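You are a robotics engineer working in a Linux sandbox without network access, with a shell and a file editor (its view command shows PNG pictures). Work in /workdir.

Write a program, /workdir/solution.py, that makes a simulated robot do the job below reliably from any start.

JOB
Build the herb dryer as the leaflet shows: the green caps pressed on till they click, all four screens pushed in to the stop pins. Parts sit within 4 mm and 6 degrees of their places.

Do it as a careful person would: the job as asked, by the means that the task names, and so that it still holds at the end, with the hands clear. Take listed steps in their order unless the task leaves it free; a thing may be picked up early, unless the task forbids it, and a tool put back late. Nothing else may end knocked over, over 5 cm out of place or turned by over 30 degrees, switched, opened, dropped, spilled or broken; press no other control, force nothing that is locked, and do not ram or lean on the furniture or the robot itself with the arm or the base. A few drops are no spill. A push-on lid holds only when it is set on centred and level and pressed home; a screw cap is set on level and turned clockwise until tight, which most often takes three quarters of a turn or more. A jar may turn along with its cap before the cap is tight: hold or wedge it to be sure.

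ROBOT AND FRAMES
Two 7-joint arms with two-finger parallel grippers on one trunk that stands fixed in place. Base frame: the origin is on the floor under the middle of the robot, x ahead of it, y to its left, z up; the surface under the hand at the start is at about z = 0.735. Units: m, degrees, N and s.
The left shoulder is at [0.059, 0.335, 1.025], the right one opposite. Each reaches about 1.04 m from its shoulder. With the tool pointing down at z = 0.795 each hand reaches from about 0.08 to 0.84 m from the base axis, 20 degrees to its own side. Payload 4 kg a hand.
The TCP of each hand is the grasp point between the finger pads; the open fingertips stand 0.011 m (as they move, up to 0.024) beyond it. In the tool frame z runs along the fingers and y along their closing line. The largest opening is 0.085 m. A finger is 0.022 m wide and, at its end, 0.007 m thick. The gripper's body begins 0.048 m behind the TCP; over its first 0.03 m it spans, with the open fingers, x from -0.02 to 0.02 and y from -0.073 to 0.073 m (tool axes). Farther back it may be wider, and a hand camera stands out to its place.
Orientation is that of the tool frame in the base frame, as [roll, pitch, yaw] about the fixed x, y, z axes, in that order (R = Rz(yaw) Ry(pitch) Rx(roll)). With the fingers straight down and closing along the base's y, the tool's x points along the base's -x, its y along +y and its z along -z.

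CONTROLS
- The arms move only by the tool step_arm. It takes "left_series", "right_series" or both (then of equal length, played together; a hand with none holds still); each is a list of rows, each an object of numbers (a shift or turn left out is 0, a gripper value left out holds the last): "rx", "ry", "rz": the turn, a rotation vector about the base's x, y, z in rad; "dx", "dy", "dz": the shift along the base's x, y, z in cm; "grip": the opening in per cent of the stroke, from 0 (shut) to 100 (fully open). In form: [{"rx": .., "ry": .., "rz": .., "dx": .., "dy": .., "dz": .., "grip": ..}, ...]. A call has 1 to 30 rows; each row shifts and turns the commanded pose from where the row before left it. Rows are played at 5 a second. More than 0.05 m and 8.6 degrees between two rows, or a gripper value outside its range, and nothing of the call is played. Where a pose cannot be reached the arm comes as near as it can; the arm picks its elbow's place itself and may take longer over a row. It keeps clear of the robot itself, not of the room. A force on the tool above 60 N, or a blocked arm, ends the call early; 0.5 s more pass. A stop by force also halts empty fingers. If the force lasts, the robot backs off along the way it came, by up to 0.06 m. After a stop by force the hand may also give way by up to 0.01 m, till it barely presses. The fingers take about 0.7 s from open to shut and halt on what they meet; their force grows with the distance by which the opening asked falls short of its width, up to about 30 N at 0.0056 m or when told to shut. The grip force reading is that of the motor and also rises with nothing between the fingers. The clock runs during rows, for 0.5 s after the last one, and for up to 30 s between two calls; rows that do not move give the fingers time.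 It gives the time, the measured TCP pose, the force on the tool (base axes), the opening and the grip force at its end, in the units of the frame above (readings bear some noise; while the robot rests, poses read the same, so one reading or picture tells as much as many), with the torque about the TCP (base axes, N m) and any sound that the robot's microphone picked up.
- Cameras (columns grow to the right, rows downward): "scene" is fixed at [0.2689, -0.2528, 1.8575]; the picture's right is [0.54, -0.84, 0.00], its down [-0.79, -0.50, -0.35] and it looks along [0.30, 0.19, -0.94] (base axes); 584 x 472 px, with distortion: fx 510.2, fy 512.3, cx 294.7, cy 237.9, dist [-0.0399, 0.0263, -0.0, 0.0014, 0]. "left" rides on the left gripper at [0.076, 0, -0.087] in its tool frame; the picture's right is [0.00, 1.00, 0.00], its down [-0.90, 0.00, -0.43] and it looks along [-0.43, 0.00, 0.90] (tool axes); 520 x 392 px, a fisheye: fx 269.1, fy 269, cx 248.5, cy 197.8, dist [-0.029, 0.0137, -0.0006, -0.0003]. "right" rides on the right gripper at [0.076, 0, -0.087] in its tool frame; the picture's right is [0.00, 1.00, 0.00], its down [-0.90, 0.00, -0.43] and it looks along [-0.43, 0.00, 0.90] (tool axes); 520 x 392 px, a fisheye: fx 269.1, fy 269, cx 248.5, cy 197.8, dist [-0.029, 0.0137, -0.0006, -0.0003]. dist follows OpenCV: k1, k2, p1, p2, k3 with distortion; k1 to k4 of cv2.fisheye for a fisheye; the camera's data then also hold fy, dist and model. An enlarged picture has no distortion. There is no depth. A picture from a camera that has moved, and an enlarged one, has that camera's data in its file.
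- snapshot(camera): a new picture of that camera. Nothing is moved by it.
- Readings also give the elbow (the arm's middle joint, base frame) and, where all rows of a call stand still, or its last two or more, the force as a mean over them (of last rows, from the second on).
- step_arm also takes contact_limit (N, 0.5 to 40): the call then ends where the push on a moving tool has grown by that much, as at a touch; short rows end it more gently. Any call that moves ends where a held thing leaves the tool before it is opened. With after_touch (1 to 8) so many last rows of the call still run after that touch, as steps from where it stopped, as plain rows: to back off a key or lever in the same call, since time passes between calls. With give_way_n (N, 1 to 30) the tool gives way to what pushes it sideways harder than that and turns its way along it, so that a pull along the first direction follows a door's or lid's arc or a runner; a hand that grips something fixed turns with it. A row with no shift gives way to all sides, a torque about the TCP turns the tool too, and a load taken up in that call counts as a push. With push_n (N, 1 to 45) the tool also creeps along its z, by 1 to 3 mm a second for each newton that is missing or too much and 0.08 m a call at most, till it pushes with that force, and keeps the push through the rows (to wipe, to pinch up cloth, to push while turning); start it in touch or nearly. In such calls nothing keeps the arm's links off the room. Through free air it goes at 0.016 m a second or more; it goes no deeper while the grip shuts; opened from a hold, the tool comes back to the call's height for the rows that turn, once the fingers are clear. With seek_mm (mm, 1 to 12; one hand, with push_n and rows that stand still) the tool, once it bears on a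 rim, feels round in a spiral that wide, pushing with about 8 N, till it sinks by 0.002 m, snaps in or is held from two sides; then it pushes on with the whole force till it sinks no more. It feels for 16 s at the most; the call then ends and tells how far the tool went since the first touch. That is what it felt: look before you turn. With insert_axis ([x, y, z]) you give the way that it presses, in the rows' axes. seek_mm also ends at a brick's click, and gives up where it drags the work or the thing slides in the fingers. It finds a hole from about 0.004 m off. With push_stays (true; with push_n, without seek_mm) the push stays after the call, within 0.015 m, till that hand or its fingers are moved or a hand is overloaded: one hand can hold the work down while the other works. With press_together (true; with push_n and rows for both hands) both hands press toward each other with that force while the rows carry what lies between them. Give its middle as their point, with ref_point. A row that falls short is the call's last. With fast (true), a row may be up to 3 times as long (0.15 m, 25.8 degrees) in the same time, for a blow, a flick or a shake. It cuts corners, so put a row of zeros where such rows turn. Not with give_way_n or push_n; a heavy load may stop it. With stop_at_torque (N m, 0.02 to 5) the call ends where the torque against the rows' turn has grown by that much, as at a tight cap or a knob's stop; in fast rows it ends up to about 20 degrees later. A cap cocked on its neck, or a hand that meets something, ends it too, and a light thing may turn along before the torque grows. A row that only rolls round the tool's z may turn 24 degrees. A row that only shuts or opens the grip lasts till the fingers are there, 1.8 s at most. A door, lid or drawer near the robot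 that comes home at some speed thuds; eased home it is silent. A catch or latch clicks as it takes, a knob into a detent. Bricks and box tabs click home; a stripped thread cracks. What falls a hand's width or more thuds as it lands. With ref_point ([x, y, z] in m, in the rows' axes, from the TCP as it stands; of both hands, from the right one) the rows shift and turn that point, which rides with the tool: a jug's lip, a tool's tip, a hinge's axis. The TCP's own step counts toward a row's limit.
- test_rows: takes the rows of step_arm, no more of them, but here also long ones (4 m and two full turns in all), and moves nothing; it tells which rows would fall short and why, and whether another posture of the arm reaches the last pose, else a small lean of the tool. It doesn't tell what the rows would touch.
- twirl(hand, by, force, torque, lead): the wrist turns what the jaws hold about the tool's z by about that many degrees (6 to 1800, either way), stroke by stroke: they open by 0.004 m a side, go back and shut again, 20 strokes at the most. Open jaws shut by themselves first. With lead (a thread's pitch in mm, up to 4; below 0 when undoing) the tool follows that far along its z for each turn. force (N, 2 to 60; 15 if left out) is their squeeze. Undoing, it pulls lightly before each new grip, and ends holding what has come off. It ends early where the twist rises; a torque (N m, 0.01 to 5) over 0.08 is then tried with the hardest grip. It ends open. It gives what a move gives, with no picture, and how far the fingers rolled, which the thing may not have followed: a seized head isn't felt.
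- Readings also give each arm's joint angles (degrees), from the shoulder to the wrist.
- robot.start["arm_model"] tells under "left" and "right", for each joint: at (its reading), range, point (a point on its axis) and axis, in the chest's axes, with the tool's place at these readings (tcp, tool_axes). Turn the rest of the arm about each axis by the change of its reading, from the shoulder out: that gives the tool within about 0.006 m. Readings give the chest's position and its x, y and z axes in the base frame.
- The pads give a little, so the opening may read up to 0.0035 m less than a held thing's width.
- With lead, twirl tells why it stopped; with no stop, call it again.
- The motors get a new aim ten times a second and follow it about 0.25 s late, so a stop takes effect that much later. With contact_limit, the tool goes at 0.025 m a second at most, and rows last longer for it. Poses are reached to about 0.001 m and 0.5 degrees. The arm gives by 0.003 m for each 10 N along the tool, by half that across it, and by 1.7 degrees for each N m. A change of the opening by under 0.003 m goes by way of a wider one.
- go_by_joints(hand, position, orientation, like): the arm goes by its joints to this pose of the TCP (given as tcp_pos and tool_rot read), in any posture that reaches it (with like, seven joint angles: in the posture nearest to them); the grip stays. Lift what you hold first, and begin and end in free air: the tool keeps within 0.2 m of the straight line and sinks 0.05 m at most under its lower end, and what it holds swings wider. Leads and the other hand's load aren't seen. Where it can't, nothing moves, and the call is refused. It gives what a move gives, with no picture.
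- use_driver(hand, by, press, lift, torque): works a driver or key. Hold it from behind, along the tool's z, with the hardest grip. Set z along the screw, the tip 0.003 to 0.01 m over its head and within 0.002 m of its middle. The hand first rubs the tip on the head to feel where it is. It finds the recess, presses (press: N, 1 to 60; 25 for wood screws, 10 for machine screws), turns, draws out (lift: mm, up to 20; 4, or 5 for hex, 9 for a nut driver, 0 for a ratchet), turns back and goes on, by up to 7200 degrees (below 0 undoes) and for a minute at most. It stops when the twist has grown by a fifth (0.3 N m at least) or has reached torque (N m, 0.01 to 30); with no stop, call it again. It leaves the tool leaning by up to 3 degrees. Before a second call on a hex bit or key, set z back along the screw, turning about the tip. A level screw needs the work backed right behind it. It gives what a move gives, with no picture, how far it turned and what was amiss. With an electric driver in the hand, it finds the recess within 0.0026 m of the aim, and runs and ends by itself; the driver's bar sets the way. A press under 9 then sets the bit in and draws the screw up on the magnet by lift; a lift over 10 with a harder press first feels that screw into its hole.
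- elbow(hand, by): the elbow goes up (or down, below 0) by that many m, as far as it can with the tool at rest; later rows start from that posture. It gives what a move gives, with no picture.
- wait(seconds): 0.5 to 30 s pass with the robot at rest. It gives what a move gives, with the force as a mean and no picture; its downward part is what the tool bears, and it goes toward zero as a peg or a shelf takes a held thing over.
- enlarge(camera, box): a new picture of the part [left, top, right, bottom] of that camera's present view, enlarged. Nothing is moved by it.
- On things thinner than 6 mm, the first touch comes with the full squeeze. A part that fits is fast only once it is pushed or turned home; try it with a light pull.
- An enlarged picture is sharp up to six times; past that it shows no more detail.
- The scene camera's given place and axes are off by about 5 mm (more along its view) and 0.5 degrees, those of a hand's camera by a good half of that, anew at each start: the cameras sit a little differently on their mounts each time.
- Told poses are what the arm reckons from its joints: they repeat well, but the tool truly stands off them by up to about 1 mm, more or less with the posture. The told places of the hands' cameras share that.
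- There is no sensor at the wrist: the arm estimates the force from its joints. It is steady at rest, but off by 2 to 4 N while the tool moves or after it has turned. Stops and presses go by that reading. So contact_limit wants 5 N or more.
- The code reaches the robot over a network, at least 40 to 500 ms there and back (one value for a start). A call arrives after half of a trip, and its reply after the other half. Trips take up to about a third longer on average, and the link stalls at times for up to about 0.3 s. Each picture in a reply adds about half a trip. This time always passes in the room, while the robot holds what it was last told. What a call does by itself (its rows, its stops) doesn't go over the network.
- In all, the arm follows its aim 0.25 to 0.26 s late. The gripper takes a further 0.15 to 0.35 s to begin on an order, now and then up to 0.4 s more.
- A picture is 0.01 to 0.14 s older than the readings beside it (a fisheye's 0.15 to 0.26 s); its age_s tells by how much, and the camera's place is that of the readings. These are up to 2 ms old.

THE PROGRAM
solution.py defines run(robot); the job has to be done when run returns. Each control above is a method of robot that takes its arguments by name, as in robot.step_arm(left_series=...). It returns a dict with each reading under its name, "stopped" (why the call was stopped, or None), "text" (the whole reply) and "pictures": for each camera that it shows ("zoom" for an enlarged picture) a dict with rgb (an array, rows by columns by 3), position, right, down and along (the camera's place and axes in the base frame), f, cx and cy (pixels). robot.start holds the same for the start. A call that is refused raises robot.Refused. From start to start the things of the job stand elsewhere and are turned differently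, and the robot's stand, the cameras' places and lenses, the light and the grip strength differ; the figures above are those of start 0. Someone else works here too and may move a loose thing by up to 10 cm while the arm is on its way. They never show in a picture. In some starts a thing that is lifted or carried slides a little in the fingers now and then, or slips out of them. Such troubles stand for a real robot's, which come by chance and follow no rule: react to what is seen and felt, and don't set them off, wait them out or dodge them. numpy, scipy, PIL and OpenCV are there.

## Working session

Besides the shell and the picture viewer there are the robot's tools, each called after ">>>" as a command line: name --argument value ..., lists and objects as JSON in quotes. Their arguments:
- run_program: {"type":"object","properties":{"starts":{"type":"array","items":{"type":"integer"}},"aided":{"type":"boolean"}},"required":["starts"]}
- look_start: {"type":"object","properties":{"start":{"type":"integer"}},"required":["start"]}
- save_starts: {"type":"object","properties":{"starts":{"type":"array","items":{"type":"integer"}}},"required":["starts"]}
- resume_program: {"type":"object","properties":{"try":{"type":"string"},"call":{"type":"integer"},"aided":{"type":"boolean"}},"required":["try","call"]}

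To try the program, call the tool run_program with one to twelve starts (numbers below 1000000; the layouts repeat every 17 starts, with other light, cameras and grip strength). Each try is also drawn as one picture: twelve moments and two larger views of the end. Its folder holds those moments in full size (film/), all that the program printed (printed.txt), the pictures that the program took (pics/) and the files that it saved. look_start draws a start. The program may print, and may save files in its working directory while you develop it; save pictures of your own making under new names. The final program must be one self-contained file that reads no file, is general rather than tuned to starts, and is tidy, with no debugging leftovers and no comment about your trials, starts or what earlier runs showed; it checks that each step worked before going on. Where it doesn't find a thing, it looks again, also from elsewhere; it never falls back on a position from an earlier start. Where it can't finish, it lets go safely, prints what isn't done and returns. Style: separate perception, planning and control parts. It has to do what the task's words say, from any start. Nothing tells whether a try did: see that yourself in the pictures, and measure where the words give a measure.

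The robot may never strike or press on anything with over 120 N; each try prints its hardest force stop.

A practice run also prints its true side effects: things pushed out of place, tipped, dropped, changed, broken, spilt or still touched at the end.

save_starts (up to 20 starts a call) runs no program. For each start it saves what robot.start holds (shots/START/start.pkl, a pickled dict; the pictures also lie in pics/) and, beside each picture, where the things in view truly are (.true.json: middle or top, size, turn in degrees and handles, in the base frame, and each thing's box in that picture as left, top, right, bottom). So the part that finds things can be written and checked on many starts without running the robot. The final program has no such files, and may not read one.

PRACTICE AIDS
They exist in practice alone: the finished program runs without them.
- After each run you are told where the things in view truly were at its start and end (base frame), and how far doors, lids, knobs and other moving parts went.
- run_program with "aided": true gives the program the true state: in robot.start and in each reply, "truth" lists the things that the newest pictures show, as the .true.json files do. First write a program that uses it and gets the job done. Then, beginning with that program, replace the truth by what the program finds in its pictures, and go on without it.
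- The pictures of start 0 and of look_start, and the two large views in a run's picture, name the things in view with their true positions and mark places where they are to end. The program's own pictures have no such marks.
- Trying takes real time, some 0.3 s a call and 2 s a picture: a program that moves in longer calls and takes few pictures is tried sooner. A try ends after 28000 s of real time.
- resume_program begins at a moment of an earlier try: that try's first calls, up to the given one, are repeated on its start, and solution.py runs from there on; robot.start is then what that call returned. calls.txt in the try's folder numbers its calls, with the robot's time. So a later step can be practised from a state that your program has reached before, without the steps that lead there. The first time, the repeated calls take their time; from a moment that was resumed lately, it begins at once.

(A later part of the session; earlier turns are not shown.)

```bash
cd /workdir && cat src/b_fit.py src/c_find.py
```

```text
# ======================================================================================
# Perception
# ======================================================================================

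Fit = namedtuple("Fit", "pose support information")

# Ranges of redness and of yellowness, counted from the colour of the work board.
COLOURS = {"brown": ((0.08, 0.33), (-0.35, 0.6)), "yellow": ((-0.2, 0.05), (0.06, 2)),
           "green": ((-9, -0.3), (-0.12, 2)), "red": ((0.5, 9), (-2, 2)),
           "white": ((-0.07, 0.06), (-0.4, -0.12))}


def sample(image, pixels):
    pixels = pixels.astype(np.float32)
    return cv2.remap(image, pixels[..., 0], pixels[..., 1], cv2.INTER_CUBIC)


def tint(rgb):
    """Redness and yellowness; neither changes much with shade."""
    red, green, blue = np.moveaxis(np.log(np.maximum(rgb, 0) + 4.0), -1, 0)
    return np.stack([red - green - 0.45 * (green - blue), green - blue], axis=-1)


def wood_tint(rgb):
    """The tint of the pale wood, which is the commonest yellowish thing in a wide picture."""
    tints = tint(cv2.blur(np.asarray(rgb, np.float32), (3, 3)))[np.mean(rgb, axis=-1) > 50]
    return np.median(tints[tints[:, 1] > np.percentile(tints[:, 1], 97) - 0.25], axis=0)


def has_colour(tints, name):
    low, high = np.transpose(COLOURS[name])
    return np.all((tints > low) & (tints < high), axis=-1)


def contrast(rgb, blur):
    """Relative slopes of brightness and of two colour differences, along columns and rows."""
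    mix = np.array([[1, 1, 1], [3, -3, 0], [1.5, 1.5, -3]], np.float32) / 3
    image = cv2.GaussianBlur(rgb @ mix.T, (0, 0), blur)
    level = np.maximum(cv2.GaussianBlur(image[..., 0], (0, 0), 4 * blur + 4), 0)[..., None] + 15
    gain = 2.5 * np.hypot(blur, 1) / 8 / level
    return [(cv2.Sobel(image, -1, *order) * gain).astype(np.float32) for order in ((1, 0), (0, 1))]


def edge_response(slopes, across):
    """How clearly (0 to 1) the slopes show an edge that lies across the given direction."""
    u, v = across[..., :1], across[..., 1:]
    strength = np.maximum(norm(u * slopes[0] + v * slopes[1])
                          - norm(v * slopes[0] - u * slopes[1]), 0)
    return strength / (strength + 0.15)


class View:
    """A picture with the camera's pose, the gripper that stands in it and the board's tint."""

    def __init__(self, picture, pose, hand, board_tint):
        self.rgb = np.asarray(picture["rgb"], np.float32)
        self.focal, self.centre = picture["f"], np.array([picture["cx"], picture["cy"]])
        self.fisheye = picture["dist"] if picture.get("model") == "fisheye" else None
        self.size = np.array(self.rgb.shape[1::-1])
        self.pose, self.hand, self.board_tint = pose, hand, board_tint
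        self._slopes = {}

    @property
    def eye(self):
        return self.pose[:3, 3]

    def project(self, points):
        local = apply(inv(self.pose), points)
        if self.fisheye is None:
            return self.focal * local[..., :2] / np.maximum(local[..., 2:], 1e-3) + self.centre
        angle = np.arctan2(norm(local[..., :2]), local[..., 2])
        radius = angle * np.polyval([*self.fisheye[::-1], 1], np.minimum(angle, 1.3) ** 2)
        return self.focal * radius[..., None] * unit(local[..., :2]) + self.centre

    def contains(self, points):
        pixels = self.project(points)
        return np.all((pixels > 3) & (pixels < self.size - 4), axis=-1)

    def sees(self, points, bodies):
        """Tells which points are in the picture and hidden by neither the bodies nor the hand."""
        seen = self.contains(points)
        for body in bodies_near([self.hand, *bodies], np.vstack([points, self.eye]), 0):
            seen[seen] = ~body.hides(points[seen], self.eye)
        return seen

    def slopes(self, blur):
        if blur not in self._slopes:
            self._slopes[blur] = contrast(self.rgb, blur)
        return self._slopes[blur]

    def colours(self, points):
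        """The mean colour of a few pixels around each point."""
        patch = self.project(points)[:, None] + ring(0, 0, 0, 1.2, 6)[1:, :2]
        return sample(self.rgb, patch).mean(1)


class EdgeProbes:
    """Short scans across the edges that a body should show, `reach` to either side.

    points: where each scan crosses its edge; normals: the direction in space that it measures;
    pixel: what one pixel spans there; response: the edge strength (0 to 1) along the scan."""

    STEPS = 24

    def __init__(self, body, views, others, reach):
        scans = [self._scan(body, view, others, reach) for view in views]
        self.points, self.normals, self.pixel, self.step, self.response = (
            np.concatenate(column) for column in zip(*scans))

    def _scan(self, body, view, others, reach):
        spacing = max(0.5 * MM, 0.8 * norm(body.middle - view.eye) / view.focal)
        points, tangents = body.edge_points(view.eye, min(spacing, MM), view.contains)
        seen = view.sees(points, others)
        points, tangents = points[seen], tangents[seen]
        if not len(points):
            return points, points, np.zeros(0), np.zeros(0), np.zeros((0, 2 * self.STEPS + 1))
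        normals = unit(np.cross(tangents, points - view.eye))
        pixels = view.project(points)
        across = unit(view.project(points + 1e-4 * tangents) - pixels)[:, ::-1] * (1, -1)
        scale = np.sum((view.project(points + 1e-4 * normals) - pixels) * across, axis=1) / 1e-4
        pixel = 1 / np.abs(scale)
        step = np.maximum(reach, 3 * pixel) / self.STEPS
        offsets = np.outer(step * scale, np.arange(-self.STEPS, self.STEPS + 1))
        scan = pixels[:, None] + offsets[..., None] * across[:, None]
        blur = 0.9 * 2 ** np.clip(np.round(np.log2(np.median(step / pixel))), 0, 3)
        slopes = [sample(image, scan) for image in view.slopes(blur)]
        return points, normals, pixel, step, edge_response(slopes, across[:, None])

    def jacobian(self, frame):
        """How far each edge moves along its normal for a twist of the body about the frame."""
        normals = self.normals @ frame[:3, :3]
        return np.c_[normals, np.cross(apply(inv(frame), self.points), normals)]

    def best_twist(self, frame, spread):
        """Searches the twists within the spread for the one that lays most edges on edges."""
        rng = np.random.default_rng(0)
        moves = (self.jacobian(frame) / self.step[:, None]).astype(np.float32)
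        rows = np.arange(len(moves))
        best = np.zeros((1, 6))
        for width, blur in ((1.0, 3.0), (0.4, 2.0), (0.2, 1.2), (0.1, 0.8), (0.04, 0.8)):
            response = cv2.GaussianBlur(self.response, (15, 1), blur)
            response[:, 0] = response[:, -1] = response.mean(1)
            twists = best[rng.integers(len(best), size=1500)]
            twists = np.vstack([best, twists + rng.normal(size=twists.shape) * spread * width])
            columns = (twists.astype(np.float32) @ moves.T + self.STEPS + 0.5).astype(np.int32)
            score = response[rows, np.clip(columns, 0, 2 * self.STEPS)].mean(1)
            score -= 0.001 * np.sum((twists / spread) ** 2, axis=1)
            best = twists[np.argsort(-score)[:25]]
        return best[0]

    def nearest_edges(self):
        """The offset and the strength of the clearest edge near the middle of each scan."""
        before, here, after = self.response[:, :-2], self.response[:, 1:-1], self.response[:, 2:]
        columns = np.arange(1 - self.STEPS, self.STEPS)
        peaks = np.where((here > before) & (here >= after), here, 0)
        best = np.argmax(peaks / (1 + (2.5 * columns / self.STEPS) ** 2), axis=1)
        at = np.arange(len(best)), best
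        between = (after[at] - before[at]) / np.maximum(2 * here[at] - before[at] - after[at], 1e-6)
        return (columns[best] + np.clip(between / 2, -1, 1)) * self.step, peaks[at]


def leeway(mm, degrees):
    """The spread of a twist: shifts along and turns about a frame's three axes."""
    return np.r_[np.ones(3) * mm * MM, np.ones(3) * np.radians(degrees)]


def fit_body(body, views, others, spread, frame=None):
    """Moves a body, by about the spread at most, till its edges lie on those in the views.

    The spread is taken about the frame (the body's own if left out); the other bodies may hide
    edges. An outline may seem to swell a little, so its size says little about its distance. The
    result's support is the share of the expected edges that were found."""
    frame = body.pose if frame is None else frame
    twist, information, support = np.zeros(6), np.zeros((6, 6)), 0.0

    def moved():
        return Body(body.shape, frame @ from_twist(twist) @ inv(frame) @ body.pose)

    def probe(reach):
        return EdgeProbes(moved(), views, others, reach)

    probes = probe(MM)
    if len(probes.points) < 20:
        return Fit(body.pose, 0.0, information)
    reach = np.clip(2.5 * np.percentile(norm(probes.jacobian(frame) * spread), 80), 2 * MM, 0.04)
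    search = spread
    while reach > 1.9 * MM and len((probes := probe(reach)).points) >= 20:
        twist = to_twist(from_twist(probes.best_twist(frame, search)) @ from_twist(twist))
        reach, search = reach / 3, search / 3
    for reach in (2 * MM, 1.2 * MM, 0.8 * MM, 0.8 * MM):
        probes = probe(reach)
        if len(probes.points) < 20:
            return Fit(body.pose, 0.0, information)
        offsets, strength = probes.nearest_edges()
        swell = np.sum(probes.normals * unit(probes.points - moved().middle), axis=1)
        jacobian, change = np.c_[probes.jacobian(frame), swell], np.zeros(7)
        prior = np.r_[spread, 0.25 * MM] ** -2
        noise = np.hypot(0.4 * probes.pixel, 0.12 * MM)
        for slack in (3.0, 2.0, 1.5, 1.5):
            misfit = (offsets - jacobian @ change) / (slack * noise)
            weights = strength ** 2 / (1 + misfit ** 2) / noise ** 2 * 0.2
            normal = jacobian.T @ (weights[:, None] * jacobian)
            change = np.linalg.solve(normal + np.diag(prior),
                                     jacobian.T @ (weights * offsets) - np.r_[twist, 0] * prior)
        twist, information = to_twist(from_twist(change[:6]) @ from_twist(twist)), normal[:6, :6]
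        support = np.mean((strength > 0.3) & (np.abs(offsets - jacobian @ change) < 2.5 * noise))
    return Fit(moved().pose, support, information)


def colour_match(body, views, others):
    """The share of a body's sample points that show their colour, as a mean over its colours."""
    shares = []
    for name, points in body.shape.colours.items():
        points, hits = apply(body.pose, points), []
        for view in views:
            seen = view.sees(points, others)
            seen &= ~body.hides(points + 16 * MM * unit(view.eye - points), view.eye)
            hits.extend(has_colour(tint(view.colours(points)) - view.board_tint, name)[seen])
        if hits:
            shares.append(np.mean(hits))
    return np.mean(shares) if shares else 0.3


def is_recognised(body, support, views, others):
    """Whether edges and colours together show that the body is there."""
    colour = colour_match(body, views, others)
    return support > 0.45 and colour > 0.25 and support + 0.5 * colour > 0.9


class FlatMap:
    """Several views laid over each other on one level plane, as maps of edges and colours."""

    CELL = 2 * MM
    DIRECTIONS = 8

    def __init__(self, views, plane, bounds, bodies):
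        grid = np.meshgrid(*[np.arange(*ends, self.CELL) for ends in bounds], 0.0)
        self.cells = np.stack(grid, axis=-1)[:, :, 0]
        points = apply(plane, self.cells)
        across = ring(0, 0, 0, 1, 2 * self.DIRECTIONS)[:self.DIRECTIONS, :2].astype(np.float32)
        weights, total = 1e-3, 0.4e-3
        for view in views:
            coarse = points[1::3, 1::3]
            seen = view.sees(coarse.reshape(-1, 3), bodies).reshape(coarse.shape[:2])
            weight = (seen * unit(view.eye - coarse)[..., 2] ** 6).astype(np.float32)
            weight = cv2.resize(weight, points.shape[1::-1])
            flat = sample(view.rgb, view.project(points))
            slopes, tints = contrast(flat, 0.8), tint(flat) - view.board_tint
            layers = [cv2.dilate(edge_response(slopes, direction), None) for direction in across]
            layers += [has_colour(tints, name).astype(np.float32) for name in COLOURS]
            weights, total = weights + weight, total + weight * np.array(layers)
        layers = np.array([cv2.GaussianBlur(layer, (0, 0), 0.7) for layer in total / weights])
        self.edges = layers[:self.DIRECTIONS]
        self.colours = dict(zip(COLOURS, layers[self.DIRECTIONS:]))

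    def match(self, points, tangents, colours):
        """For each cell, how well a pattern of edges and colours fits when it is centred there."""
        def shifted(layer, point):
            move = np.c_[np.eye(2), -np.round(point[:2] / self.CELL)]
            return cv2.warpAffine(layer, move, layer.shape[::-1], flags=cv2.INTER_NEAREST)

        score = np.mean([sum(shifted(self.colours[name], point) for point in at) / len(at)
                         for name, at in colours.items()], axis=0)
        score[score < 0.65] = 0
        rows, columns = np.nonzero(score)
        across = (heading(tangents.T) + 90) / 180
        bins = np.round(across * self.DIRECTIONS).astype(int) % self.DIRECTIONS
        x, y = np.round(points[:, :2] / self.CELL).astype(int).T
        score[rows, columns] *= self.edges[
            bins, np.clip(rows[:, None] + y, 0, score.shape[0] - 1),
            np.clip(columns[:, None] + x, 0, score.shape[1] - 1)].mean(1)
        return score


def likely_poses(shape, rest, views, ground, bounds, bodies, count=6):
    """The best places for a shape that lies on a level ground, as (score, pose)."""
    model = Body(shape, shape.lying(rest))
    points, tangents = model.edge_points(0.4 * UP, min(shape.radius / 8, 5 * MM))
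    level = np.abs(points[:, 2] - points[:, 2:]) < 4 * MM
    common = level.sum(1) > 0.6 * level.sum(1).max()
    chosen = level[np.argmax(np.where(common, points[:, 2], -1))]
    flat = FlatMap(views, ground @ shift(z=np.median(points[chosen, 2])), bounds, bodies)
    yaws = [turn("z", yaw) for yaw in ([0] if shape is CAP else range(0, 360, 3))]
    best, best_yaw = np.zeros(flat.cells.shape[:2]), np.zeros(flat.cells.shape[:2], int)
    for index, yaw in enumerate(yaws):
        score = flat.match(apply(yaw, points[chosen]), apply(yaw, tangents[chosen]),
                           {name: apply(yaw @ model.pose, at) for name, at in shape.colours.items()})
        best_yaw[score > best] = index
        best = np.maximum(best, score)
    found = []
    while len(found) < count and best.max() > 0.1:
        cell = np.unravel_index(best.argmax(), best.shape)
        pose = ground @ shift(*flat.cells[cell]) @ yaws[best_yaw[cell]] @ model.pose
        found.append((best[cell], pose))
        best[norm(flat.cells - flat.cells[cell]) < 16 * MM] = 0
    return found


def mouth_evidence(cap, views, others):
    """Above 0 if the cap's end faces look as they should: dark at the mouth, plain at the top."""
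    votes = []
    for view, end in itertools.product(views, (-1, 1)):
        face = apply(cap.pose, np.vstack([ring(0, 0, 9 * end, r, 8)[1:] for r in (2, 7)]) * MM)
        facing = angle_between(view.eye - face[0], end * cap.pose[:3, 2]) < 62
        if facing and view.sees(face, others).all():
            inner, outer = np.median(view.colours(face).sum(1).reshape(2, -1), axis=1)
            votes.append(end * np.clip((inner / (outer + 1) - 0.68) / 0.2, -1, 1))
    return np.mean(votes) if votes else 0.0


class Workplace:
    """What is known of the things on the table."""

    SEARCHED = (-0.33, 0.40), (-0.60, 0.62)
    FLAT = leeway((1.5, 1.5, 0.05), (0.1, 0.1, 2))
    PLAY = {FRAME: leeway((0.5, 0.3, 0.02), (0.7, 0.02, 0.08)),
            RAIL: leeway((0.7, 0.7, 0.02), (0.02, 0.02, 0.3))}

    def __init__(self, base_pose):
        self.base, self.board, self.table = (Body(s, base_pose) for s in (BASE, BOARD, TABLE))
        self.grounds = [self.base, self.board, self.table]
        self.fixtures = self.grounds + [Body(HOLDERS, base_pose), Body(WALL, base_pose)]
        self.loose, self.fitted = self.parts_in_holders(), []
        self.leaflet = None

    def parts_in_holders(self):
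        return [Body(shape, self.base.pose @ pose)
                for shape, poses in IN_HOLDERS.items() for pose in poses]

    def bodies(self, but=None):
        return [body for body in [*self.fixtures, *self.loose, *self.fitted, self.leaflet]
                if body is not but and body is not None]

    def missing(self):
        return [shape for shape, count in KIT.items()
                if sum(body.shape is shape for body in self.bodies()) < count]

    def ground_under(self, point):
        """The uppermost of base, board and table that lies under the point, if any."""
        x, y, _ = apply(inv(self.base.pose), point)
        return next((ground for ground in self.grounds
                     if np.all(ground.shape.low[:2] < (x, y))
                     and np.all(ground.shape.high[:2] > (x, y))), None)

    def top_of(self, ground):
        return self.base.pose @ shift(z=ground.shape.high[2])

    def find_leaflet(self, views):
        bounds = (0.1, 0.5), self.SEARCHED[1]
        fits = [fit_body(Body(LEAFLET, pose), views, self.fixtures,
                         leeway((5, 15, 1), (0.2, 1, 2)), shift(*pose[:3, 3]))
                for _, pose in likely_poses(LEAFLET, LEAFLET.rests[0], views,
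                                            self.top_of(self.table), bounds, self.fixtures, 3)]
        best = max(fits, key=lambda fit: fit.support, default=None)
        if best and best.support > 0.5:
            self.leaflet = Body(LEAFLET, best.pose)

    def find_loose_parts(self, views, guesses):
        """Looks for all parts that are not yet fitted: where they were and where they are guessed
        to be, then all over in their usual attitude, then in any attitude."""
        guesses, self.loose = self.loose + guesses, []
        for guess in guesses:
            if guess.shape in self.missing():
                self._admit(Body(guess.shape, guess.pose), views, leeway((3, 2, 1), 1.5))
        for choice, grounds in ((slice(1), self.grounds[1:]), (slice(None), self.grounds)):
            for shape in self.missing():
                found = [(score, pose) for rest in shape.rests[choice] for ground in grounds
                         for score, pose in likely_poses(shape, rest, views, self.top_of(ground),
                                                         self._bounds(ground, shape), self.bodies())
                         if score > 0.35 and self._lies_on(Body(shape, pose), ground)]
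                for _, pose in sorted(found, key=lambda entry: -entry[0]):
                    if shape in self.missing():
                        self._admit(Body(shape, pose), views, leeway((3, 3, 2), 2))

    def _bounds(self, ground, shape):
        low, high = ground.shape.low[:2] - shape.radius, ground.shape.high[:2] + shape.radius
        return np.clip([low, high], *np.transpose(self.SEARCHED)).T

    def _lies_on(self, body, ground):
        return any(self.ground_under(point) is ground for point in ring(*body.middle, 6 * MM, 4))

    def _admit(self, body, views, spread):
        others = self.bodies()
        core = apply(body.pose, np.vstack(list(body.shape.colours.values())))
        if any(np.mean(other.distance(core, 0.01) < 2 * MM) > 0.2
               for other in self.loose + self.fitted):
            return
        fit = fit_body(body, views, others, spread, shift(*body.pose[:3, 3]))
        body.pose = fit.pose
        if is_recognised(body, fit.support, views, others):
            self.loose.append(body)

    def measure_loose(self, part, views):
        """Finds a part's exact pose, however it lies, in close views. Tells if it is there."""
        others, centre = self.bodies(but=part), shift(*part.middle)
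        if part.shape is CAP:
            attitudes = [LEVEL, turn("y", 180)] + [turn("ZY", [a, 90]) for a in range(0, 360, 45)]
            fits = [fit_body(Body(CAP, centre @ attitude), views, others, leeway(3, (14, 14, 0.1)))
                    for attitude in attitudes]
            best = max(fits, key=lambda fit: fit.support
                       + 0.2 * mouth_evidence(Body(CAP, fit.pose), views, others))
        else:
            rolls = (0, -30, 30, 90) if part.shape is RAIL else (0,)
            fits = [fit_body(Body(part.shape, part.pose @ turn("y", roll)), views, others,
                             leeway(3, 3), centre) for roll in rolls]
            best = max(fits, key=lambda fit: fit.support)
        part.pose = best.pose
        self._settle(part, views, best.support)
        return is_recognised(part, best.support, views, others)

    def _settle(self, part, views, support):
        """Lays a part exactly flat, and on the ground, if it nearly is and the views agree."""
        centre = shift(*part.middle)
        ups = [(part.pose @ twin @ inv(rest))[:3, 2]
               for rest in part.shape.rests for twin in part.shape.twins]
        up = max(ups, key=lambda axis: axis[2])
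        if angle_between(up, UP) < 12:
            flat = Body(part.shape, centre @ inv(along(part.middle, up)) @ part.pose)
            ground = self.top_of(self.ground_under(part.middle) or self.table)
            if abs(height := flat.surface[:, 2].min() - ground[2, 3]) < 3.5 * MM:
                flat.pose = shift(z=-height) @ flat.pose
            fits = [fit_body(flat, [view], self.bodies(but=part), self.FLAT, centre)
                    for view in views]
            if np.mean([fit.support for fit in fits]) > support - 0.06:
                steps = [step_between(flat.pose, fit.pose) for fit in fits]
                part.pose = stepped(flat.pose, np.mean(steps, axis=0))

    def line_up(self, outlooks, guides, point, others):
        """Measures fitted parts from several outlooks (each a list of views from one place) and
        shifts the views so that near the point they all agree on these parts. Gives the shift of
        each outlook, or None where it does not show them."""
        moves = [self._apparent_move(views, guides, point, others) for views in outlooks]
        stiffness, pull = np.diag([0.02, 0.02, 0.3]), np.zeros(3)
        for views, move in zip(outlooks, moves):
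            if move is not None and self.base not in guides:
                ray = unit(views[0].eye - point)
                stiffness, pull = stiffness + np.eye(3) - np.outer(ray, ray), pull + move
        true_move = np.linalg.solve(stiffness, pull) * (1, 1, 0)
        trims, agreed = [], []
        for views, move in zip(outlooks, moves):
            ray = unit(views[0].eye - point)
            trims.append(None if move is None else shift(*true_move - ray * (ray @ true_move) - move))
            for view in views if move is not None else ():
                view.pose = trims[-1] @ view.pose
                agreed.append(view)
        for guide in set(guides) - {self.base} if agreed else ():
            guide.pose = shift(*true_move) @ guide.pose
            fit = fit_body(guide, agreed, others + self.bodies(guide), self.PLAY[guide.shape])
            guide.pose = self.planted(guide.shape, fit.pose if fit.support > 0.5 else guide.pose)
        return trims

    def _apparent_move(self, views, guides, point, others):
        frame, spread = along(point, views[0].eye - point), leeway((2.5, 2.5, 0.05), 0.15)
        fits = {guide: fit_body(guide, views, others + self.bodies(guide), spread, frame)
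                for guide in guides}
        moves = [apply(fit.pose @ inv(guide.pose), point) - point
                 for guide, fit in fits.items() if fit.support > 0.5]
        return np.mean(moves, axis=0) if moves else None

    def planted(self, shape, pose):
        """A fitted frame's foot stands in its slot, whatever its top does."""
        if shape is not FRAME:
            return pose
        x, y, _ = apply(inv(self.base.pose) @ pose, (0, 0, 0.18))
        foot = np.array([x, np.sign(y) * 0.0807, -SLOT_DEPTH])
        yaw = heading((inv(self.base.pose) @ pose)[:, 0])
        return self.base.pose @ along(foot, np.array([0, y - foot[1], 0.18])) @ turn("z", yaw)


def find_base(view, table_height):
    """The dryer's base in a wide view, or None."""
    ground = shift(z=table_height + BASE.low[2] - TABLE.high[2])
    for _, pose in likely_poses(BASE, LEVEL, [view], ground, ((0.15, 1.0), (-0.6, 0.6)), [], 3):
        fits = [fit_body(Body(BASE, pose @ turn("z", yaw)), [view], [], leeway(4, (0.5, 0.5, 2)))
                for yaw in (0, 180)]
        best = max(fits, key=lambda fit: fit.support + 0.03 * fit.pose[0, 0])
        if best.support > 0.7:
            return shift(*best.pose[:3, 3]) @ turn("z", heading(best.pose[:, 0]))
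    return None


def calibrate_camera(base, views, others):
    """From views of the base out of several directions: how the camera truly sits on its mount,
    and where the base truly is."""
    fits = [fit_body(base, [view], others, leeway(5, 0.7)) for view in views]
    good = [(view.pose, fit) for view, fit in zip(views, fits) if fit.support > 0.6]
    if len(good) < 3:
        return None

    def unpack(x):
        return from_twist(x[:6]), base.pose @ from_twist(np.r_[x[6:9], 0, 0, x[9]])

    def misfits(x):
        mount, pose = unpack(x)
        parts = [x[:6] / leeway(3, 0.4)]
        for camera, fit in good:
            doubt = inv(fit.information) + np.diag(leeway(0.3, 0.05) ** 2)
            error = to_twist(inv(pose) @ camera @ mount @ inv(camera) @ fit.pose)
            parts.append(np.linalg.cholesky(inv(doubt)).T @ error)
        return np.concatenate(parts)

    return unpack(least_squares(misfits, np.zeros(10), x_scale=MM, loss="soft_l1", f_scale=2).x)
```

```bash
cd /workdir && cat src/d_kin.py src/e_plan.py; cat sm.sh lg.py
```

```text
# ======================================================================================
# Planning
# ======================================================================================

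def rotations(axis, angles):
    """A stack of rotation matrices about one axis."""
    flat = Rotation.from_euler(axis, np.reshape(angles, (-1, 1)), degrees=True).as_matrix()
    return flat.reshape(*np.shape(angles), 3, 3)


def zyz_angles(r, sign):
    """The angles of three joints that turn about z, y and z, with the given sign of the bend."""
    return np.degrees(np.stack([np.arctan2(sign * r[..., 1, 2], sign * r[..., 0, 2]),
                                sign * np.arccos(np.clip(r[..., 2, 2], -1, 1)),
                                np.arctan2(sign * r[..., 2, 1], -sign * r[..., 2, 0])], axis=-1))


def triad(z, y):
    x = unit(np.cross(y, z))
    return np.stack(np.broadcast_arrays(x, np.cross(unit(z), x), unit(z)), axis=-1)


class Kinematics:
    """One arm: a ball-jointed shoulder, an elbow and a ball-jointed wrist."""

    SWIVELS = np.radians(np.arange(-80, 81, 10))

    def __init__(self, model, chest):
        unbend, axes, points = np.eye(4), [], []
        for axis, point, angle in zip(model["axis"], np.array(model["point"]), model["at"]):
            axes.append(unbend[:3, :3] @ axis)
            points.append(apply(unbend, point))
            back = from_twist(np.r_[0, 0, 0, -np.radians(angle) * unit(np.array(axis))])
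            unbend = unbend @ shift(*point) @ back @ shift(*-point)
        self.signs = np.sign(np.sum(axes, axis=1))
        self.limits = np.array(model["range"], float)
        self.shoulder = points[1] + chest
        self.upper_arm, self.forearm = points[3] - points[1], points[5] - points[3]
        self.hand_length = norm(apply(unbend, model["tcp"]) - points[5])
        self.tool_axes = np.round(unbend[:3, :3] @ np.array(model["tool_axes"]).T)
        self.refused = []

    def forward(self, joints):
        """The tool's pose, the elbow and the wrist for one posture or a stack of them."""
        links = list(itertools.accumulate(
            (rotations(axis, joints[..., k] * self.signs[k]) for k, axis in enumerate("zyzyzyz")),
            np.matmul))
        elbow = self.shoulder + links[2] @ self.upper_arm
        wrist = elbow + links[3] @ self.forearm
        tool = np.zeros(joints.shape[:-1] + (4, 4)) + np.eye(4)
        tool[..., :3, :3] = links[6] @ self.tool_axes
        tool[..., :3, 3] = wrist + self.hand_length * tool[..., :3, 2]
        return tool, elbow, wrist

    def inverse(self, tools):
        """All sampled postures for each tool pose, and how awkward each is."""
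        span = tools[:, :3, 3] - self.hand_length * tools[:, :3, 2] - self.shoulder
        lengths = norm(self.upper_arm) ** 2 + norm(self.forearm) ** 2
        cosine = (norm(span) ** 2 - lengths) / (2 * self.upper_arm[2] * self.forearm[2])
        bend = np.degrees(np.arccos(np.clip(cosine, -1, 1)))
        elbow = rotations("y", bend)
        folded = triad(self.upper_arm + elbow @ self.forearm, np.array([0.0, 1.0, 0.0]))
        level = unit(np.cross(UP, span))
        hinge = (level[:, None] * np.cos(self.SWIVELS)[:, None]
                 + np.cross(unit(span), level)[:, None] * np.sin(self.SWIVELS)[:, None])
        shoulder = triad(span[:, None], hinge) @ np.swapaxes(folded, 1, 2)[:, None]
        wrist = (np.swapaxes(shoulder @ elbow[:, None], 2, 3)
                 @ (tools[:, :3, :3] @ self.tool_axes.T)[:, None])
        bends = np.broadcast_to(bend[:, None, None], shoulder.shape[:2] + (1,))
        forward = np.where(shoulder[..., 0, 2] - shoulder[..., 2, 0] > 0, 1, -1)
        joints = self.signs * np.concatenate([
            np.concatenate([zyz_angles(shoulder, forward), bends, zyz_angles(wrist, sign)], axis=-1)
            for sign in (1, -1)], axis=1)
        swivel = (np.tile(self.SWIVELS, 2) / np.radians(40)) ** 2
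        return joints, self.strain(joints) + swivel

    def strain(self, joints):
        """A penalty for joints near their stops and for a nearly straight elbow, wrist or
        shoulder; infinite where the arm should not go."""
        room = np.minimum(joints - self.limits[:, 0], self.limits[:, 1] - joints).min(-1)
        room = np.min([room, joints[..., 3] / 2 - 6, np.abs(joints[..., 5]),
                       np.abs(joints[..., 1]) + 8], axis=0)
        return np.where((room > 6) & ~self.is_refused(joints),
                        (np.maximum(28 - room, 0) / 13) ** 2, np.inf)

    def is_refused(self, joints):
        """Tells which postures are like one that the robot would not take."""
        return np.any([np.abs(joints - posture).max(-1) < degrees
                       for posture, degrees in self.refused], axis=0)


class Setback(Exception):
    """A step did not go as planned; it may still work after a fresh look."""


class Refusal(Setback):
    """The robot would not make a move."""


# A pinch is a place where the fingers can close along its y, with the tool coming down its z and
# tilted about its y: (pose in the part, width in mm, largest tilt, penalty).
PINCHES = {
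    FRAME: [(shift(z=0.15), 9, 30, 0)]
    + [(shift(z=0.154) @ turn("x", side), 21.7, 60, 4) for side in (-90, 90)],
    RAIL: [(shift(y=y) @ turn("z", 90), 20, 45, 40 * y) for y in (0, 0.05, 0.085)]
    + [(turn("YZ", [90, 90]), 12, 45, 4)],
    CAP: [(shift(z=z), 19, 180, 0) for z in (0, 0.005)],
    PIN: [(shift(z=z), 18, 105, 0) for z in (0.183, 0.188)],
    SCREEN: [(shift(-0.064, 0, z), 17, 180, 0) for z in (0.008, 0.012)]
    + [(shift(0, y, 0.01), 9, 15, 2) for y in (-0.0705, 0.0705)]
    + [(shift(0.0455, 0, 0.01) @ turn("z", 90), 9, 15, 2)]}

# The points of a held part that go in first; the hand's camera has to see some of them.
LEADS = {FRAME: [(x, y, 0) for x in (-0.061, 0.061) for y in (-0.005, 0.005)],
         RAIL: [(x, y, 0.006) for x in (-0.005, 0.005) for y in (-0.081, 0.081)],
         CAP: [(0, 0, -0.025), (0, 0, -0.035)],
         PIN: [(0, 0, -0.03), (0, 0, -0.04)],
         SCREEN: [(x, y, 0.016) for x in (-0.042, 0.042) for y in (-0.075, 0.075)]}

# How far the fingertips may go beyond a pinch, and how much wider than the part they may open.
DEPTHS = (10, 6.5, 4.3, 1.8, -1, -4.3)
FINGER_ROOMS = (16 * MM, 9 * MM, 4 * MM)
APPROACH = 45 * MM


class Grasp:
    """The tool's pose in a part's frame and the width between the pads; also how much of a pad
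    covers the part (mm^2), how long their contact is (mm) and how much the camera sees."""

    def __init__(self, shape, pose, width, penalty=0.0):
        self.pose, self.width = pose, width
        hand, tip = Body(gripper(width), pose), fingertip(width)
        pad = np.array([(x, 0, -z) for x in range(-10, 11) for z in np.arange(0.5, 37)]) * MM
        self.area = np.sum(shape.distance(apply(pose, pad + tip * UP)) < 0)
        core = pad[(np.abs(pad[:, 0]) < 9 * MM) & (pad[:, 2] < -2 * MM)]
        contact = core[shape.distance(apply(pose, core + (0, width / 2 - 0.05 * MM, tip))) < 0]
        self.span = norm(np.ptp(contact, axis=0)) / MM if len(contact) else 0
        self.cost = penalty + 300 / max(self.area, 1) + 25 / max(self.span, 1)
        eye, leads = (pose @ CAMERA)[:3, 3], np.array(LEADS[shape])
        x, y, z = apply(inv(pose @ CAMERA), leads).T
        self.sight = np.mean((np.abs(x) < 1.2 * z) & (np.abs(y) < 0.85 * z)
                             & ~hand.hides(leads, eye) & ~shape.hides(leads, eye))


@functools.lru_cache(maxsize=None)
def grasps_of(shape):
    grasps = []
    for site, width, most, penalty in PINCHES[shape]:
        width *= MM
        tilts = [tilt for tilt in range(-165, 181, 15) if abs(tilt) <= most]
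        flips = (0,) if shape.twins is ROUND else (0, 180)
        for tilt, flip, depth in itertools.product(tilts, flips, DEPTHS):
            pose = site @ turn("YZ", [180 + tilt, flip]) @ shift(z=depth * MM - fingertip(width))
            if Body(gripper(width + 4 * MM), pose).distance(shape.surface, 0.01).min() > 1.4 * MM:
                grasps.append(Grasp(shape, pose, width, penalty))
    return [grasp for grasp in grasps if grasp.area > 80 and grasp.span > 6]


def presses():
    """The ways to set the shut fingers on the middle of a cap's top."""
    return [Grasp(CAP, shift(z=CAP.high[2]) @ turn("y", 180 + tilt)
                  @ shift(11 * MM * np.sign(tilt), 0, -fingertip(0)), 0.0)
            for tilt in range(-45, 46, 15)]


Reach = namedtuple("Reach", "cost pose opening outside inside away")
Transfer = namedtuple("Transfer", "cost arm grasp pick place station")


class Station:
    """A pose at which a part is taken or left, and the straight way by which it goes or comes.

    A reach tells how an arm serves it: the part's pose (of those that look alike), how wide the
    hand opens, and its postures: drawn back, at the part, and at the far end of the part's way."""

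    def __init__(self, planner, part, pose, way):
        self.planner, self.shape, self.pose, self.way = planner, part.shape, pose, way
        self.obstacles = planner.place.bodies(but=part)
        self._postures = functools.lru_cache(None)(self._postures)
        self._crowding = functools.lru_cache(None)(self._crowding)
        ground = planner.place.ground_under(apply(pose, part.shape.middle))
        floor = planner.place.table if ground in (planner.place.table, None) else planner.place.board
        self.floor = planner.place.top_of(floor)[2, 3]

    def reach(self, arm, grasp, coming_from=None):
        """The best way for the arm to serve the station with this grasp, or None."""
        joints, costs = self._postures(arm, grasp)
        if coming_from is not None and len(costs):
            costs = costs + travel_cost(coming_from, joints[0])
        best = None
        for twin in np.argsort(costs.min(1, initial=np.inf)):
            if costs[twin].min() >= (best.cost if best else np.inf):
                break
            crowding, opening = self._crowding(grasp, twin)
            totals = costs[twin] + crowding
            for index in np.argsort(totals):
                if totals[index] >= (best.cost - 0.3 if best else np.inf):
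                    break
                if self.planner.arm_room(arm, joints[:, twin, index]).min() > Planner.MARGIN:
                    best = Reach(totals[index], self.pose @ self.shape.twins[twin], opening,
                                 *joints[:, twin, index])
        return best

    def _postures(self, arm, grasp):
        tools = self.pose @ self.shape.twins @ grasp.pose
        above = apply(tools, gripper(grasp.width).corners)[..., 2].min(1) > self.floor
        if not above.any():
            return None, np.zeros((0, 0))
        keys = np.array([tools @ shift(z=-APPROACH), tools, shift(*self.way) @ tools])
        joints, costs = arm.kinematics.inverse(keys.reshape(-1, 4, 4))
        joints, costs = joints.reshape(3, len(tools), -1, 7), costs.reshape(3, len(tools), -1)
        sweep = np.abs(np.diff(joints, axis=0)).max((0, 3))
        slant = angle_between(tools[:, :3, 2], -UP)[:, None]
        across = max(-np.sign(arm.kinematics.shoulder[1]) * self.pose[1, 3] - 0.1, 0)
        costs = costs.max(0) + sweep / 40 + (slant / 45) ** 2 + 10 * across
        return joints, np.where((sweep < 60) & above[:, None], costs, np.inf)

    def _crowding(self, grasp, twin):
        """A penalty for how near the hand comes to other things (infinite if it would touch), and
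        the widest opening for which there is room."""
        tool = self.pose @ self.shape.twins[twin] @ grasp.pose
        laden = self._room(grasp.width, [shift(*t * self.way) @ tool for t in (0, 0.25, 0.6, 1)])
        for penalty, extra in enumerate(FINGER_ROOMS if laden > 0 else ()):
            opening = grasp.width + extra
            empty = self._room(opening, [tool @ shift(z=-t * APPROACH) for t in (0, 0.5, 1)])
            if empty > 0:
                return 1.5 * penalty + 2 - min(laden, empty) / (7.5 * MM), opening
        return np.inf, None

    def _room(self, gap, tools):
        """The hand's spare distance from other things; the floor counts only if it is touched."""
        skin, room = gripper(gap).surface, 15 * MM
        points, slack = apply(np.array(tools), skin), np.where(skin[:, 2] > 0, MM, 5 * MM)
        for body in bodies_near(self.obstacles, points, 20 * MM):
            least = np.min(body.distance(points, 20 * MM) - slack)
            if least < 0:
                return least
            if body.shape not in (BOARD, TABLE):
                room = min(room, least)
        return room


def clearance(bodies, points, horizon):
    """The distance of each point from the nearest of the bodies, up to the horizon."""
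    distances = np.full(points.shape[:-1], float(horizon))
    for body in bodies_near(bodies, points, horizon):
        distances = np.minimum(distances, body.distance(points, horizon))
    return distances


def travel_cost(start, postures):
    return np.abs(postures - start).max(-1) / 100


class Planner:
    """Chooses grasps, postures, points of view and free paths. While one arm gets about, the
    other waits, as a rule in its parking posture."""

    MARGIN = 25 * MM
    LINK_RADIUS = 60 * MM

    def __init__(self, place, arms):
        self.place, self.arms = place, arms
        self.parking = {arm: self._parking(arm) for arm in arms}

    def _parking(self, arm):
        side = np.sign(arm.kinematics.shoulder[1])
        y = side * max(side * self.place.base.pose[1, 3] + 0.44, 0.3)
        joints, costs = arm.kinematics.inverse((shift(0.3, y, 1.08) @ turn("ZY", [90 * side, 180]))[None])
        return joints[0, costs[0].argmin()]

    def _robot_bodies(self, arm, other_joints):
        """The trunk and the other arm, in each of the given postures or else parked."""
        other, bodies = arm.other, [Body(TRUNK, LEVEL)]
        for joints in other_joints or [self.parking[other]]:
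            tool, elbow, wrist = other.kinematics.forward(joints)
            bodies += [Body(LINK, along(elbow, end - elbow))
                       for end in (other.kinematics.shoulder, wrist)]
            bodies.append(Body(gripper(other.gap), tool))
        return bodies

    def arm_room(self, arm, postures, other_joints=None):
        """For each posture, the distance of the arm's links from all else, and that of its hand
        from the robot itself."""
        tools, elbows, wrists = arm.kinematics.forward(postures)
        steps = np.linspace(0, 1, 6)[:, None, None]
        shoulder = arm.kinematics.shoulder
        centres = np.concatenate([elbows + 0.5 * steps * (shoulder - elbows),
                                  elbows + steps * (wrists - elbows)])
        robot = self._robot_bodies(arm, other_joints)
        hand = apply(tools, np.vstack([gripper(0.04).corners, gripper(0.04).surface[::16]]))
        return np.minimum(
            clearance(robot + self.place.bodies(), centres, 0.12).min(0) - self.LINK_RADIUS,
            clearance(robot, hand, 0.08).min(1) - 0.02)

    def room(self, arm, postures, other_joints=None):
        """For each posture, how far the arm, its hand and its load are from touching anything."""
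        skin = gripper(arm.gap).surface[::3]
        if arm.load:
            skin = np.vstack([skin, apply(inv(arm.pose), arm.load.surface)])
        points = apply(arm.kinematics.forward(postures)[0], skin)
        return np.minimum(
            clearance(self.place.bodies(but=arm.load), points, 2 * self.MARGIN).min(1),
            self.arm_room(arm, postures, other_joints))

    def route(self, arm, goal):
        """The postures through which the arm can swing freely to the goal."""
        for margin in (self.MARGIN, 0.6 * self.MARGIN):
            if postures := self._route(arm, goal, margin):
                return postures
        raise Setback(f"the {arm.hand} arm has no free path")

    def _route(self, arm, goal, margin):
        other, ends = [arm.other.joints], np.array([arm.joints, goal])
        end_room = self.room(arm, ends, other) - 2 * MM
        end_points = arm.kinematics.forward(ends)[0][:, :3, 3]

        def is_free(a, b):
            path = np.linspace(a, b, int(np.max(np.abs(b - a) / (1.5, 1.5, 2, 2, 3, 3, 6))) + 3)
            track = arm.kinematics.forward(path)[0][:, :3, 3]
            bulge = norm(track - np.linspace(track[0], track[-1], len(track))).max()
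            dip = track[[0, -1], 2].min() - track[:, 2].min()
            if bulge > 0.17 or dip > 0.035 or np.any(arm.kinematics.is_refused(path[1:])):
                return False
            needed = np.min(end_room + 0.2 * norm(track[:, None] - end_points), axis=1)
            return all(np.all(self.room(arm, path[k::4], other) > np.minimum(needed[k::4], margin))
                       for k in range(min(4, len(path))))

        stops = self._detours(arm, *ends)
        nodes = np.vstack([ends, stops[self.room(arm, stops, other) > margin]])
        leg_is_free = functools.lru_cache(None)(lambda a, b: is_free(nodes[a], nodes[b]))
        lengths = norm(nodes[:, None] - nodes) ** 1.3 + 60
        for _ in range(1500):
            onward, path = dijkstra(lengths, indices=1, return_predecessors=True)[1], [0]
            if onward[0] < 0:
                break
            while path[-1] != 1:
                path.append(onward[path[-1]])
            blocked = [leg for leg in zip(path, path[1:]) if not leg_is_free(*sorted(leg))]
            if not blocked:
                return list(nodes[path[1:]])
            for a, b in blocked:
                lengths[a, b] = lengths[b, a] = np.inf
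        return None

    @staticmethod
    def _detours(arm, start, goal):
        """Postures at and between start and goal with the hand raised, and shifted at random."""
        rng, stops = np.random.default_rng(0), []
        for share, lift, scatter in itertools.product(
                (0, 0, 0.17, 0.33, 0.5, 0.67, 0.83, 1, 1), (0.03, 0.06, 0.1, 0.16, 0.24, 0.32),
                (0, 0.3, 0.6, 1, 1.3)):
            shares = share + scatter * share * (1 - share) * rng.normal(size=7)
            joints = start + shares * (goal - start)
            move = lift * (UP + scatter * rng.normal(size=3) * (1, 1, 0.4))
            for _ in range(3):
                track = arm.kinematics.forward(joints + np.eye(8, 7))[0][:, :3, 3]
                joints = joints + np.linalg.pinv((track[:7] - track[7]).T) @ move / 3
            stops.append(joints)
        stops = np.array(stops)
        return stops[np.isfinite(arm.kinematics.strain(stops))]

    def viewpoint(self, arm, points, distance, dislike, but=None, other_joints=None):
        """A posture from which the hand's camera sees the points. `dislike` rates the directions
        from the points to the eye, together with the tool poses."""
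        target = (points.min(0) + points.max(0)) / 2
        directions = [UP] + [turn("ZY", [azimuth, slant])[:3, 2] for azimuth in range(0, 360, 30)
                             for slant in (12, 25, 38, 52, 65, 78)]
        eyes = np.array([target + scale * distance * d for scale in (1, 1.4) for d in directions])
        sights = np.array([along(eye, target - eye) for eye in eyes])
        tools = (sights[:, None] @ ROUND[::2] @ inv(SIGHT)).reshape(-1, 4, 4)
        bodies = self.place.bodies(but) + self._robot_bodies(arm, other_joints)
        points = points[::len(points) // 40 + 1]
        lines = np.tile(points, (len(eyes), 1)), np.repeat(eyes, len(points), axis=0)
        hidden = np.any([body.hides(*lines) for body in bodies], axis=0)
        eye_costs = 8 * hidden.reshape(len(eyes), -1).mean(1) + 3 * norm(eyes - target) / distance
        joints, costs = arm.kinematics.inverse(tools)
        costs += travel_cost(arm.joints, joints)
        totals = (costs.min(1) + np.repeat(eye_costs, 12)
                  + dislike(np.repeat(unit(eyes - target), 12, axis=0), tools))
        order = np.argsort(totals)[:np.isfinite(totals).sum()]
        for first in range(0, len(order), 12):
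            batch = order[first:first + 12]
            postures = joints[batch, costs[batch].argmin(1)]
            if (free := self.room(arm, postures, other_joints) > 1.4 * self.MARGIN).any():
                return postures[free][0]
        raise Setback(f"the {arm.hand} hand finds no point of view")

    def transfer(self, source, target, holds):
        """The best of the holds (arm and grasp) that takes a part from one station to another."""
        best = None
        for arm, grasp, penalty in holds:
            pick = source.reach(arm, grasp, arm.joints)
            if pick and (best is None or penalty + pick.cost < best.cost):
                place = target.reach(arm, grasp, pick.away)
                if place and (best is None or penalty + pick.cost + place.cost < best.cost):
                    best = Transfer(penalty + pick.cost + place.cost, arm, grasp, pick, place, target)
        return best

    def holds(self, shape):
        """Each arm with each grasp, the firmest first."""
        return sorted(((arm, grasp, grasp.cost) for arm in self.arms for grasp in grasps_of(shape)),
                      key=lambda hold: hold[2])

    def next_transfer(self, part, source, goal):
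        """The move that brings a part to its goal or, if no grasp suits both ends, the first of
        the moves that lay it down in a better way."""
        holds = self.holds(part.shape)
        last_holds = [(arm, grasp, cost + 3 * (1 - grasp.sight))
                      for arm, grasp, cost in holds if grasp.sight > 0]
        direct = self.transfer(source, goal, last_holds)
        if direct:
            return direct
        first_holds = [hold for hold in holds if source.reach(*hold[:2])]
        onward = [(arm, grasp, cost + reach.cost) for arm, grasp, cost in last_holds
                  if (reach := goal.reach(arm, grasp))]
        stages = self.stages(part) if first_holds else []
        for _ in range(3):
            onward.sort(key=lambda hold: hold[2])
            useful = [(stage, cost) for stage in stages
                      if (cost := next((cost + reach.cost for arm, grasp, cost in onward
                                        if (reach := stage.reach(arm, grasp))), None))]
            moves = ((self.transfer(source, stage, first_holds), cost)
                     for stage, cost in sorted(useful, key=lambda entry: entry[1]))
            moves = list(itertools.islice(((move, cost) for move, cost in moves if move), 5))
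            if moves:
                return min(moves, key=lambda entry: entry[0].cost + entry[1])[0]
            onward = [hold for hold in holds if any(stage.reach(*hold[:2]) for stage, _ in useful)]
        raise Setback(f"no grasp brings the {part.shape.name} to its place")

    def stages(self, part, height=0.0):
        """For each way in which the part can lie, the roomiest spots on (or over) the board."""
        cell, top = 5 * MM, self.place.top_of(self.place.board)
        origin = TABLE.low[:2] - 0.1
        floor = np.stack(np.meshgrid(np.arange(origin[0], 0.25, cell),
                                     np.arange(origin[1], 0.6, cell), 0.0, indexing="ij"), -1)[:, :, 0]
        room = np.min([body.distance(apply(top @ shift(z=5 * MM), floor), 0.06)
                       for body in self.place.bodies(but=part)
                       if body.shape not in (BOARD, TABLE)], axis=0)
        spots = floor[::2, ::2].reshape(-1, 3)
        inset = np.minimum(spots - BOARD.low, BOARD.high - spots)[:, :2].min(1)
        spots = spots[inset > min(0.045, 2 * part.shape.radius)]
        stations = []
        for rest in part.shape.rests:
            upright = part.shape.twins is ROUND and abs(rest[2, 2]) > 0.9
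            for yaw in (0,) if upright else range(0, 360, 30):
                pose = turn("z", yaw) @ part.shape.lying(rest)
                outline = apply(pose, part.shape.surface[::2])[:, :2]
                x, y = np.round((spots[:, None, :2] + outline - origin) / cell).astype(int).T
                clear = room[x, y].min(0)
                for wish in ((-0.14, -0.12, 0), (-0.14, 0.12, 0)):
                    best = np.argmax(clear - 0.08 * norm(spots - wish))
                    if clear[best] > 8 * MM:
                        lying = top @ shift(*spots[best] + height * UP) @ pose
                        stations.append(Station(self, part, lying, 0.04 * UP))
        return stations
#!/bin/bash
# short story of a run
for r in "$@"; do echo "== $r"; grep -E "SETBACK|FIT_PART|NEXT_TRANSFER ->|ENTERED|PASS_GATE|sound|hear|REFUSED|CRASH" /workdir/runs/$r/log.txt | python3 -c "
import sys,re
o=''
for l in sys.stdin:
    n=l.split()[0][1:];l=l.split('] ',1)[1].strip()
    if l.startswith('FIT_PART'): o+='\n'+n+' '+''.join(w[0] for w in l.split('===== ')[1].replace('of the ','').split())+':'
    elif l.startswith('NEXT'): w=l.split();o+=' '+w[2][0]+w[3]+' '+w[4][4:]+('*' if 'STAGE' in l else '')
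    elif l.startswith('PASS'): o+=' G'
    elif 'ENTERED' in l: o+=' '+l.split('seated=')[1][0]+l.split(' off')[1]
    elif 'SETBACK' in l: o+=' !!'+n+l[10:]
    elif l.startswith('>'): o+=' <'+n+' '+re.sub(r'.*(sound|hear)','',l)[:40].strip()+'>'
    else: o+=' '+l[:60]
print(o.strip())"; done
"""python3 lg.py RUN from to [regex to drop]: compact log"""
import sys,re
a,b=int(sys.argv[2]),int(sys.argv[3]);drop=sys.argv[4] if len(sys.argv)>4 else 'XXXX';last=None
for l in open(f'/workdir/runs/{sys.argv[1]}/log.txt'):
    m=re.match(r'\[(\d+) \d+s\] *(.*)',l)
    if not m or not a<=int(m[1])<=b or re.search(drop,m[2]): continue
    t=m[2].replace('contact_limit=','L').replace('go_by_joints','J').replace('side frame','frame').replace('green cap','cap').replace('top rail','rail').replace('stop pin','pin').replace('gauze ','').replace('-0.0','0').replace(' 0.0',' 0').replace('(0.0','(0').replace('-0 ','0 ').replace('-0)','0)')
    t=re.sub(r'stopped in row (\d+) \(\w+ hand\): the force on the tool changed.*',r'TOUCH\1',t)
    if t.startswith('truth'): t=re.sub(r'-?\d\.\d+(?=[,)])',lambda x:str(round(float(x[0])*1000)),m[2]).replace(',','').replace('truth side ','T ').replace('truth green ','T ').replace('truth top ','T ').replace('truth stop ','T ').replace('truth gauze ','T ')
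    if t.startswith('fit'):
        k=[float(x) for x in re.findall(r'-?\d+\.?\d*',t.split(' s0')[-1].split(' s1')[-1])][1:4]
        if last and last[0]==m[1] and max(abs(x-y) for x,y in zip(k,last[1]))<0.3: continue
        last=m[1],k;t=t[4:]
    print(m[1],t.replace('> ',''))
```

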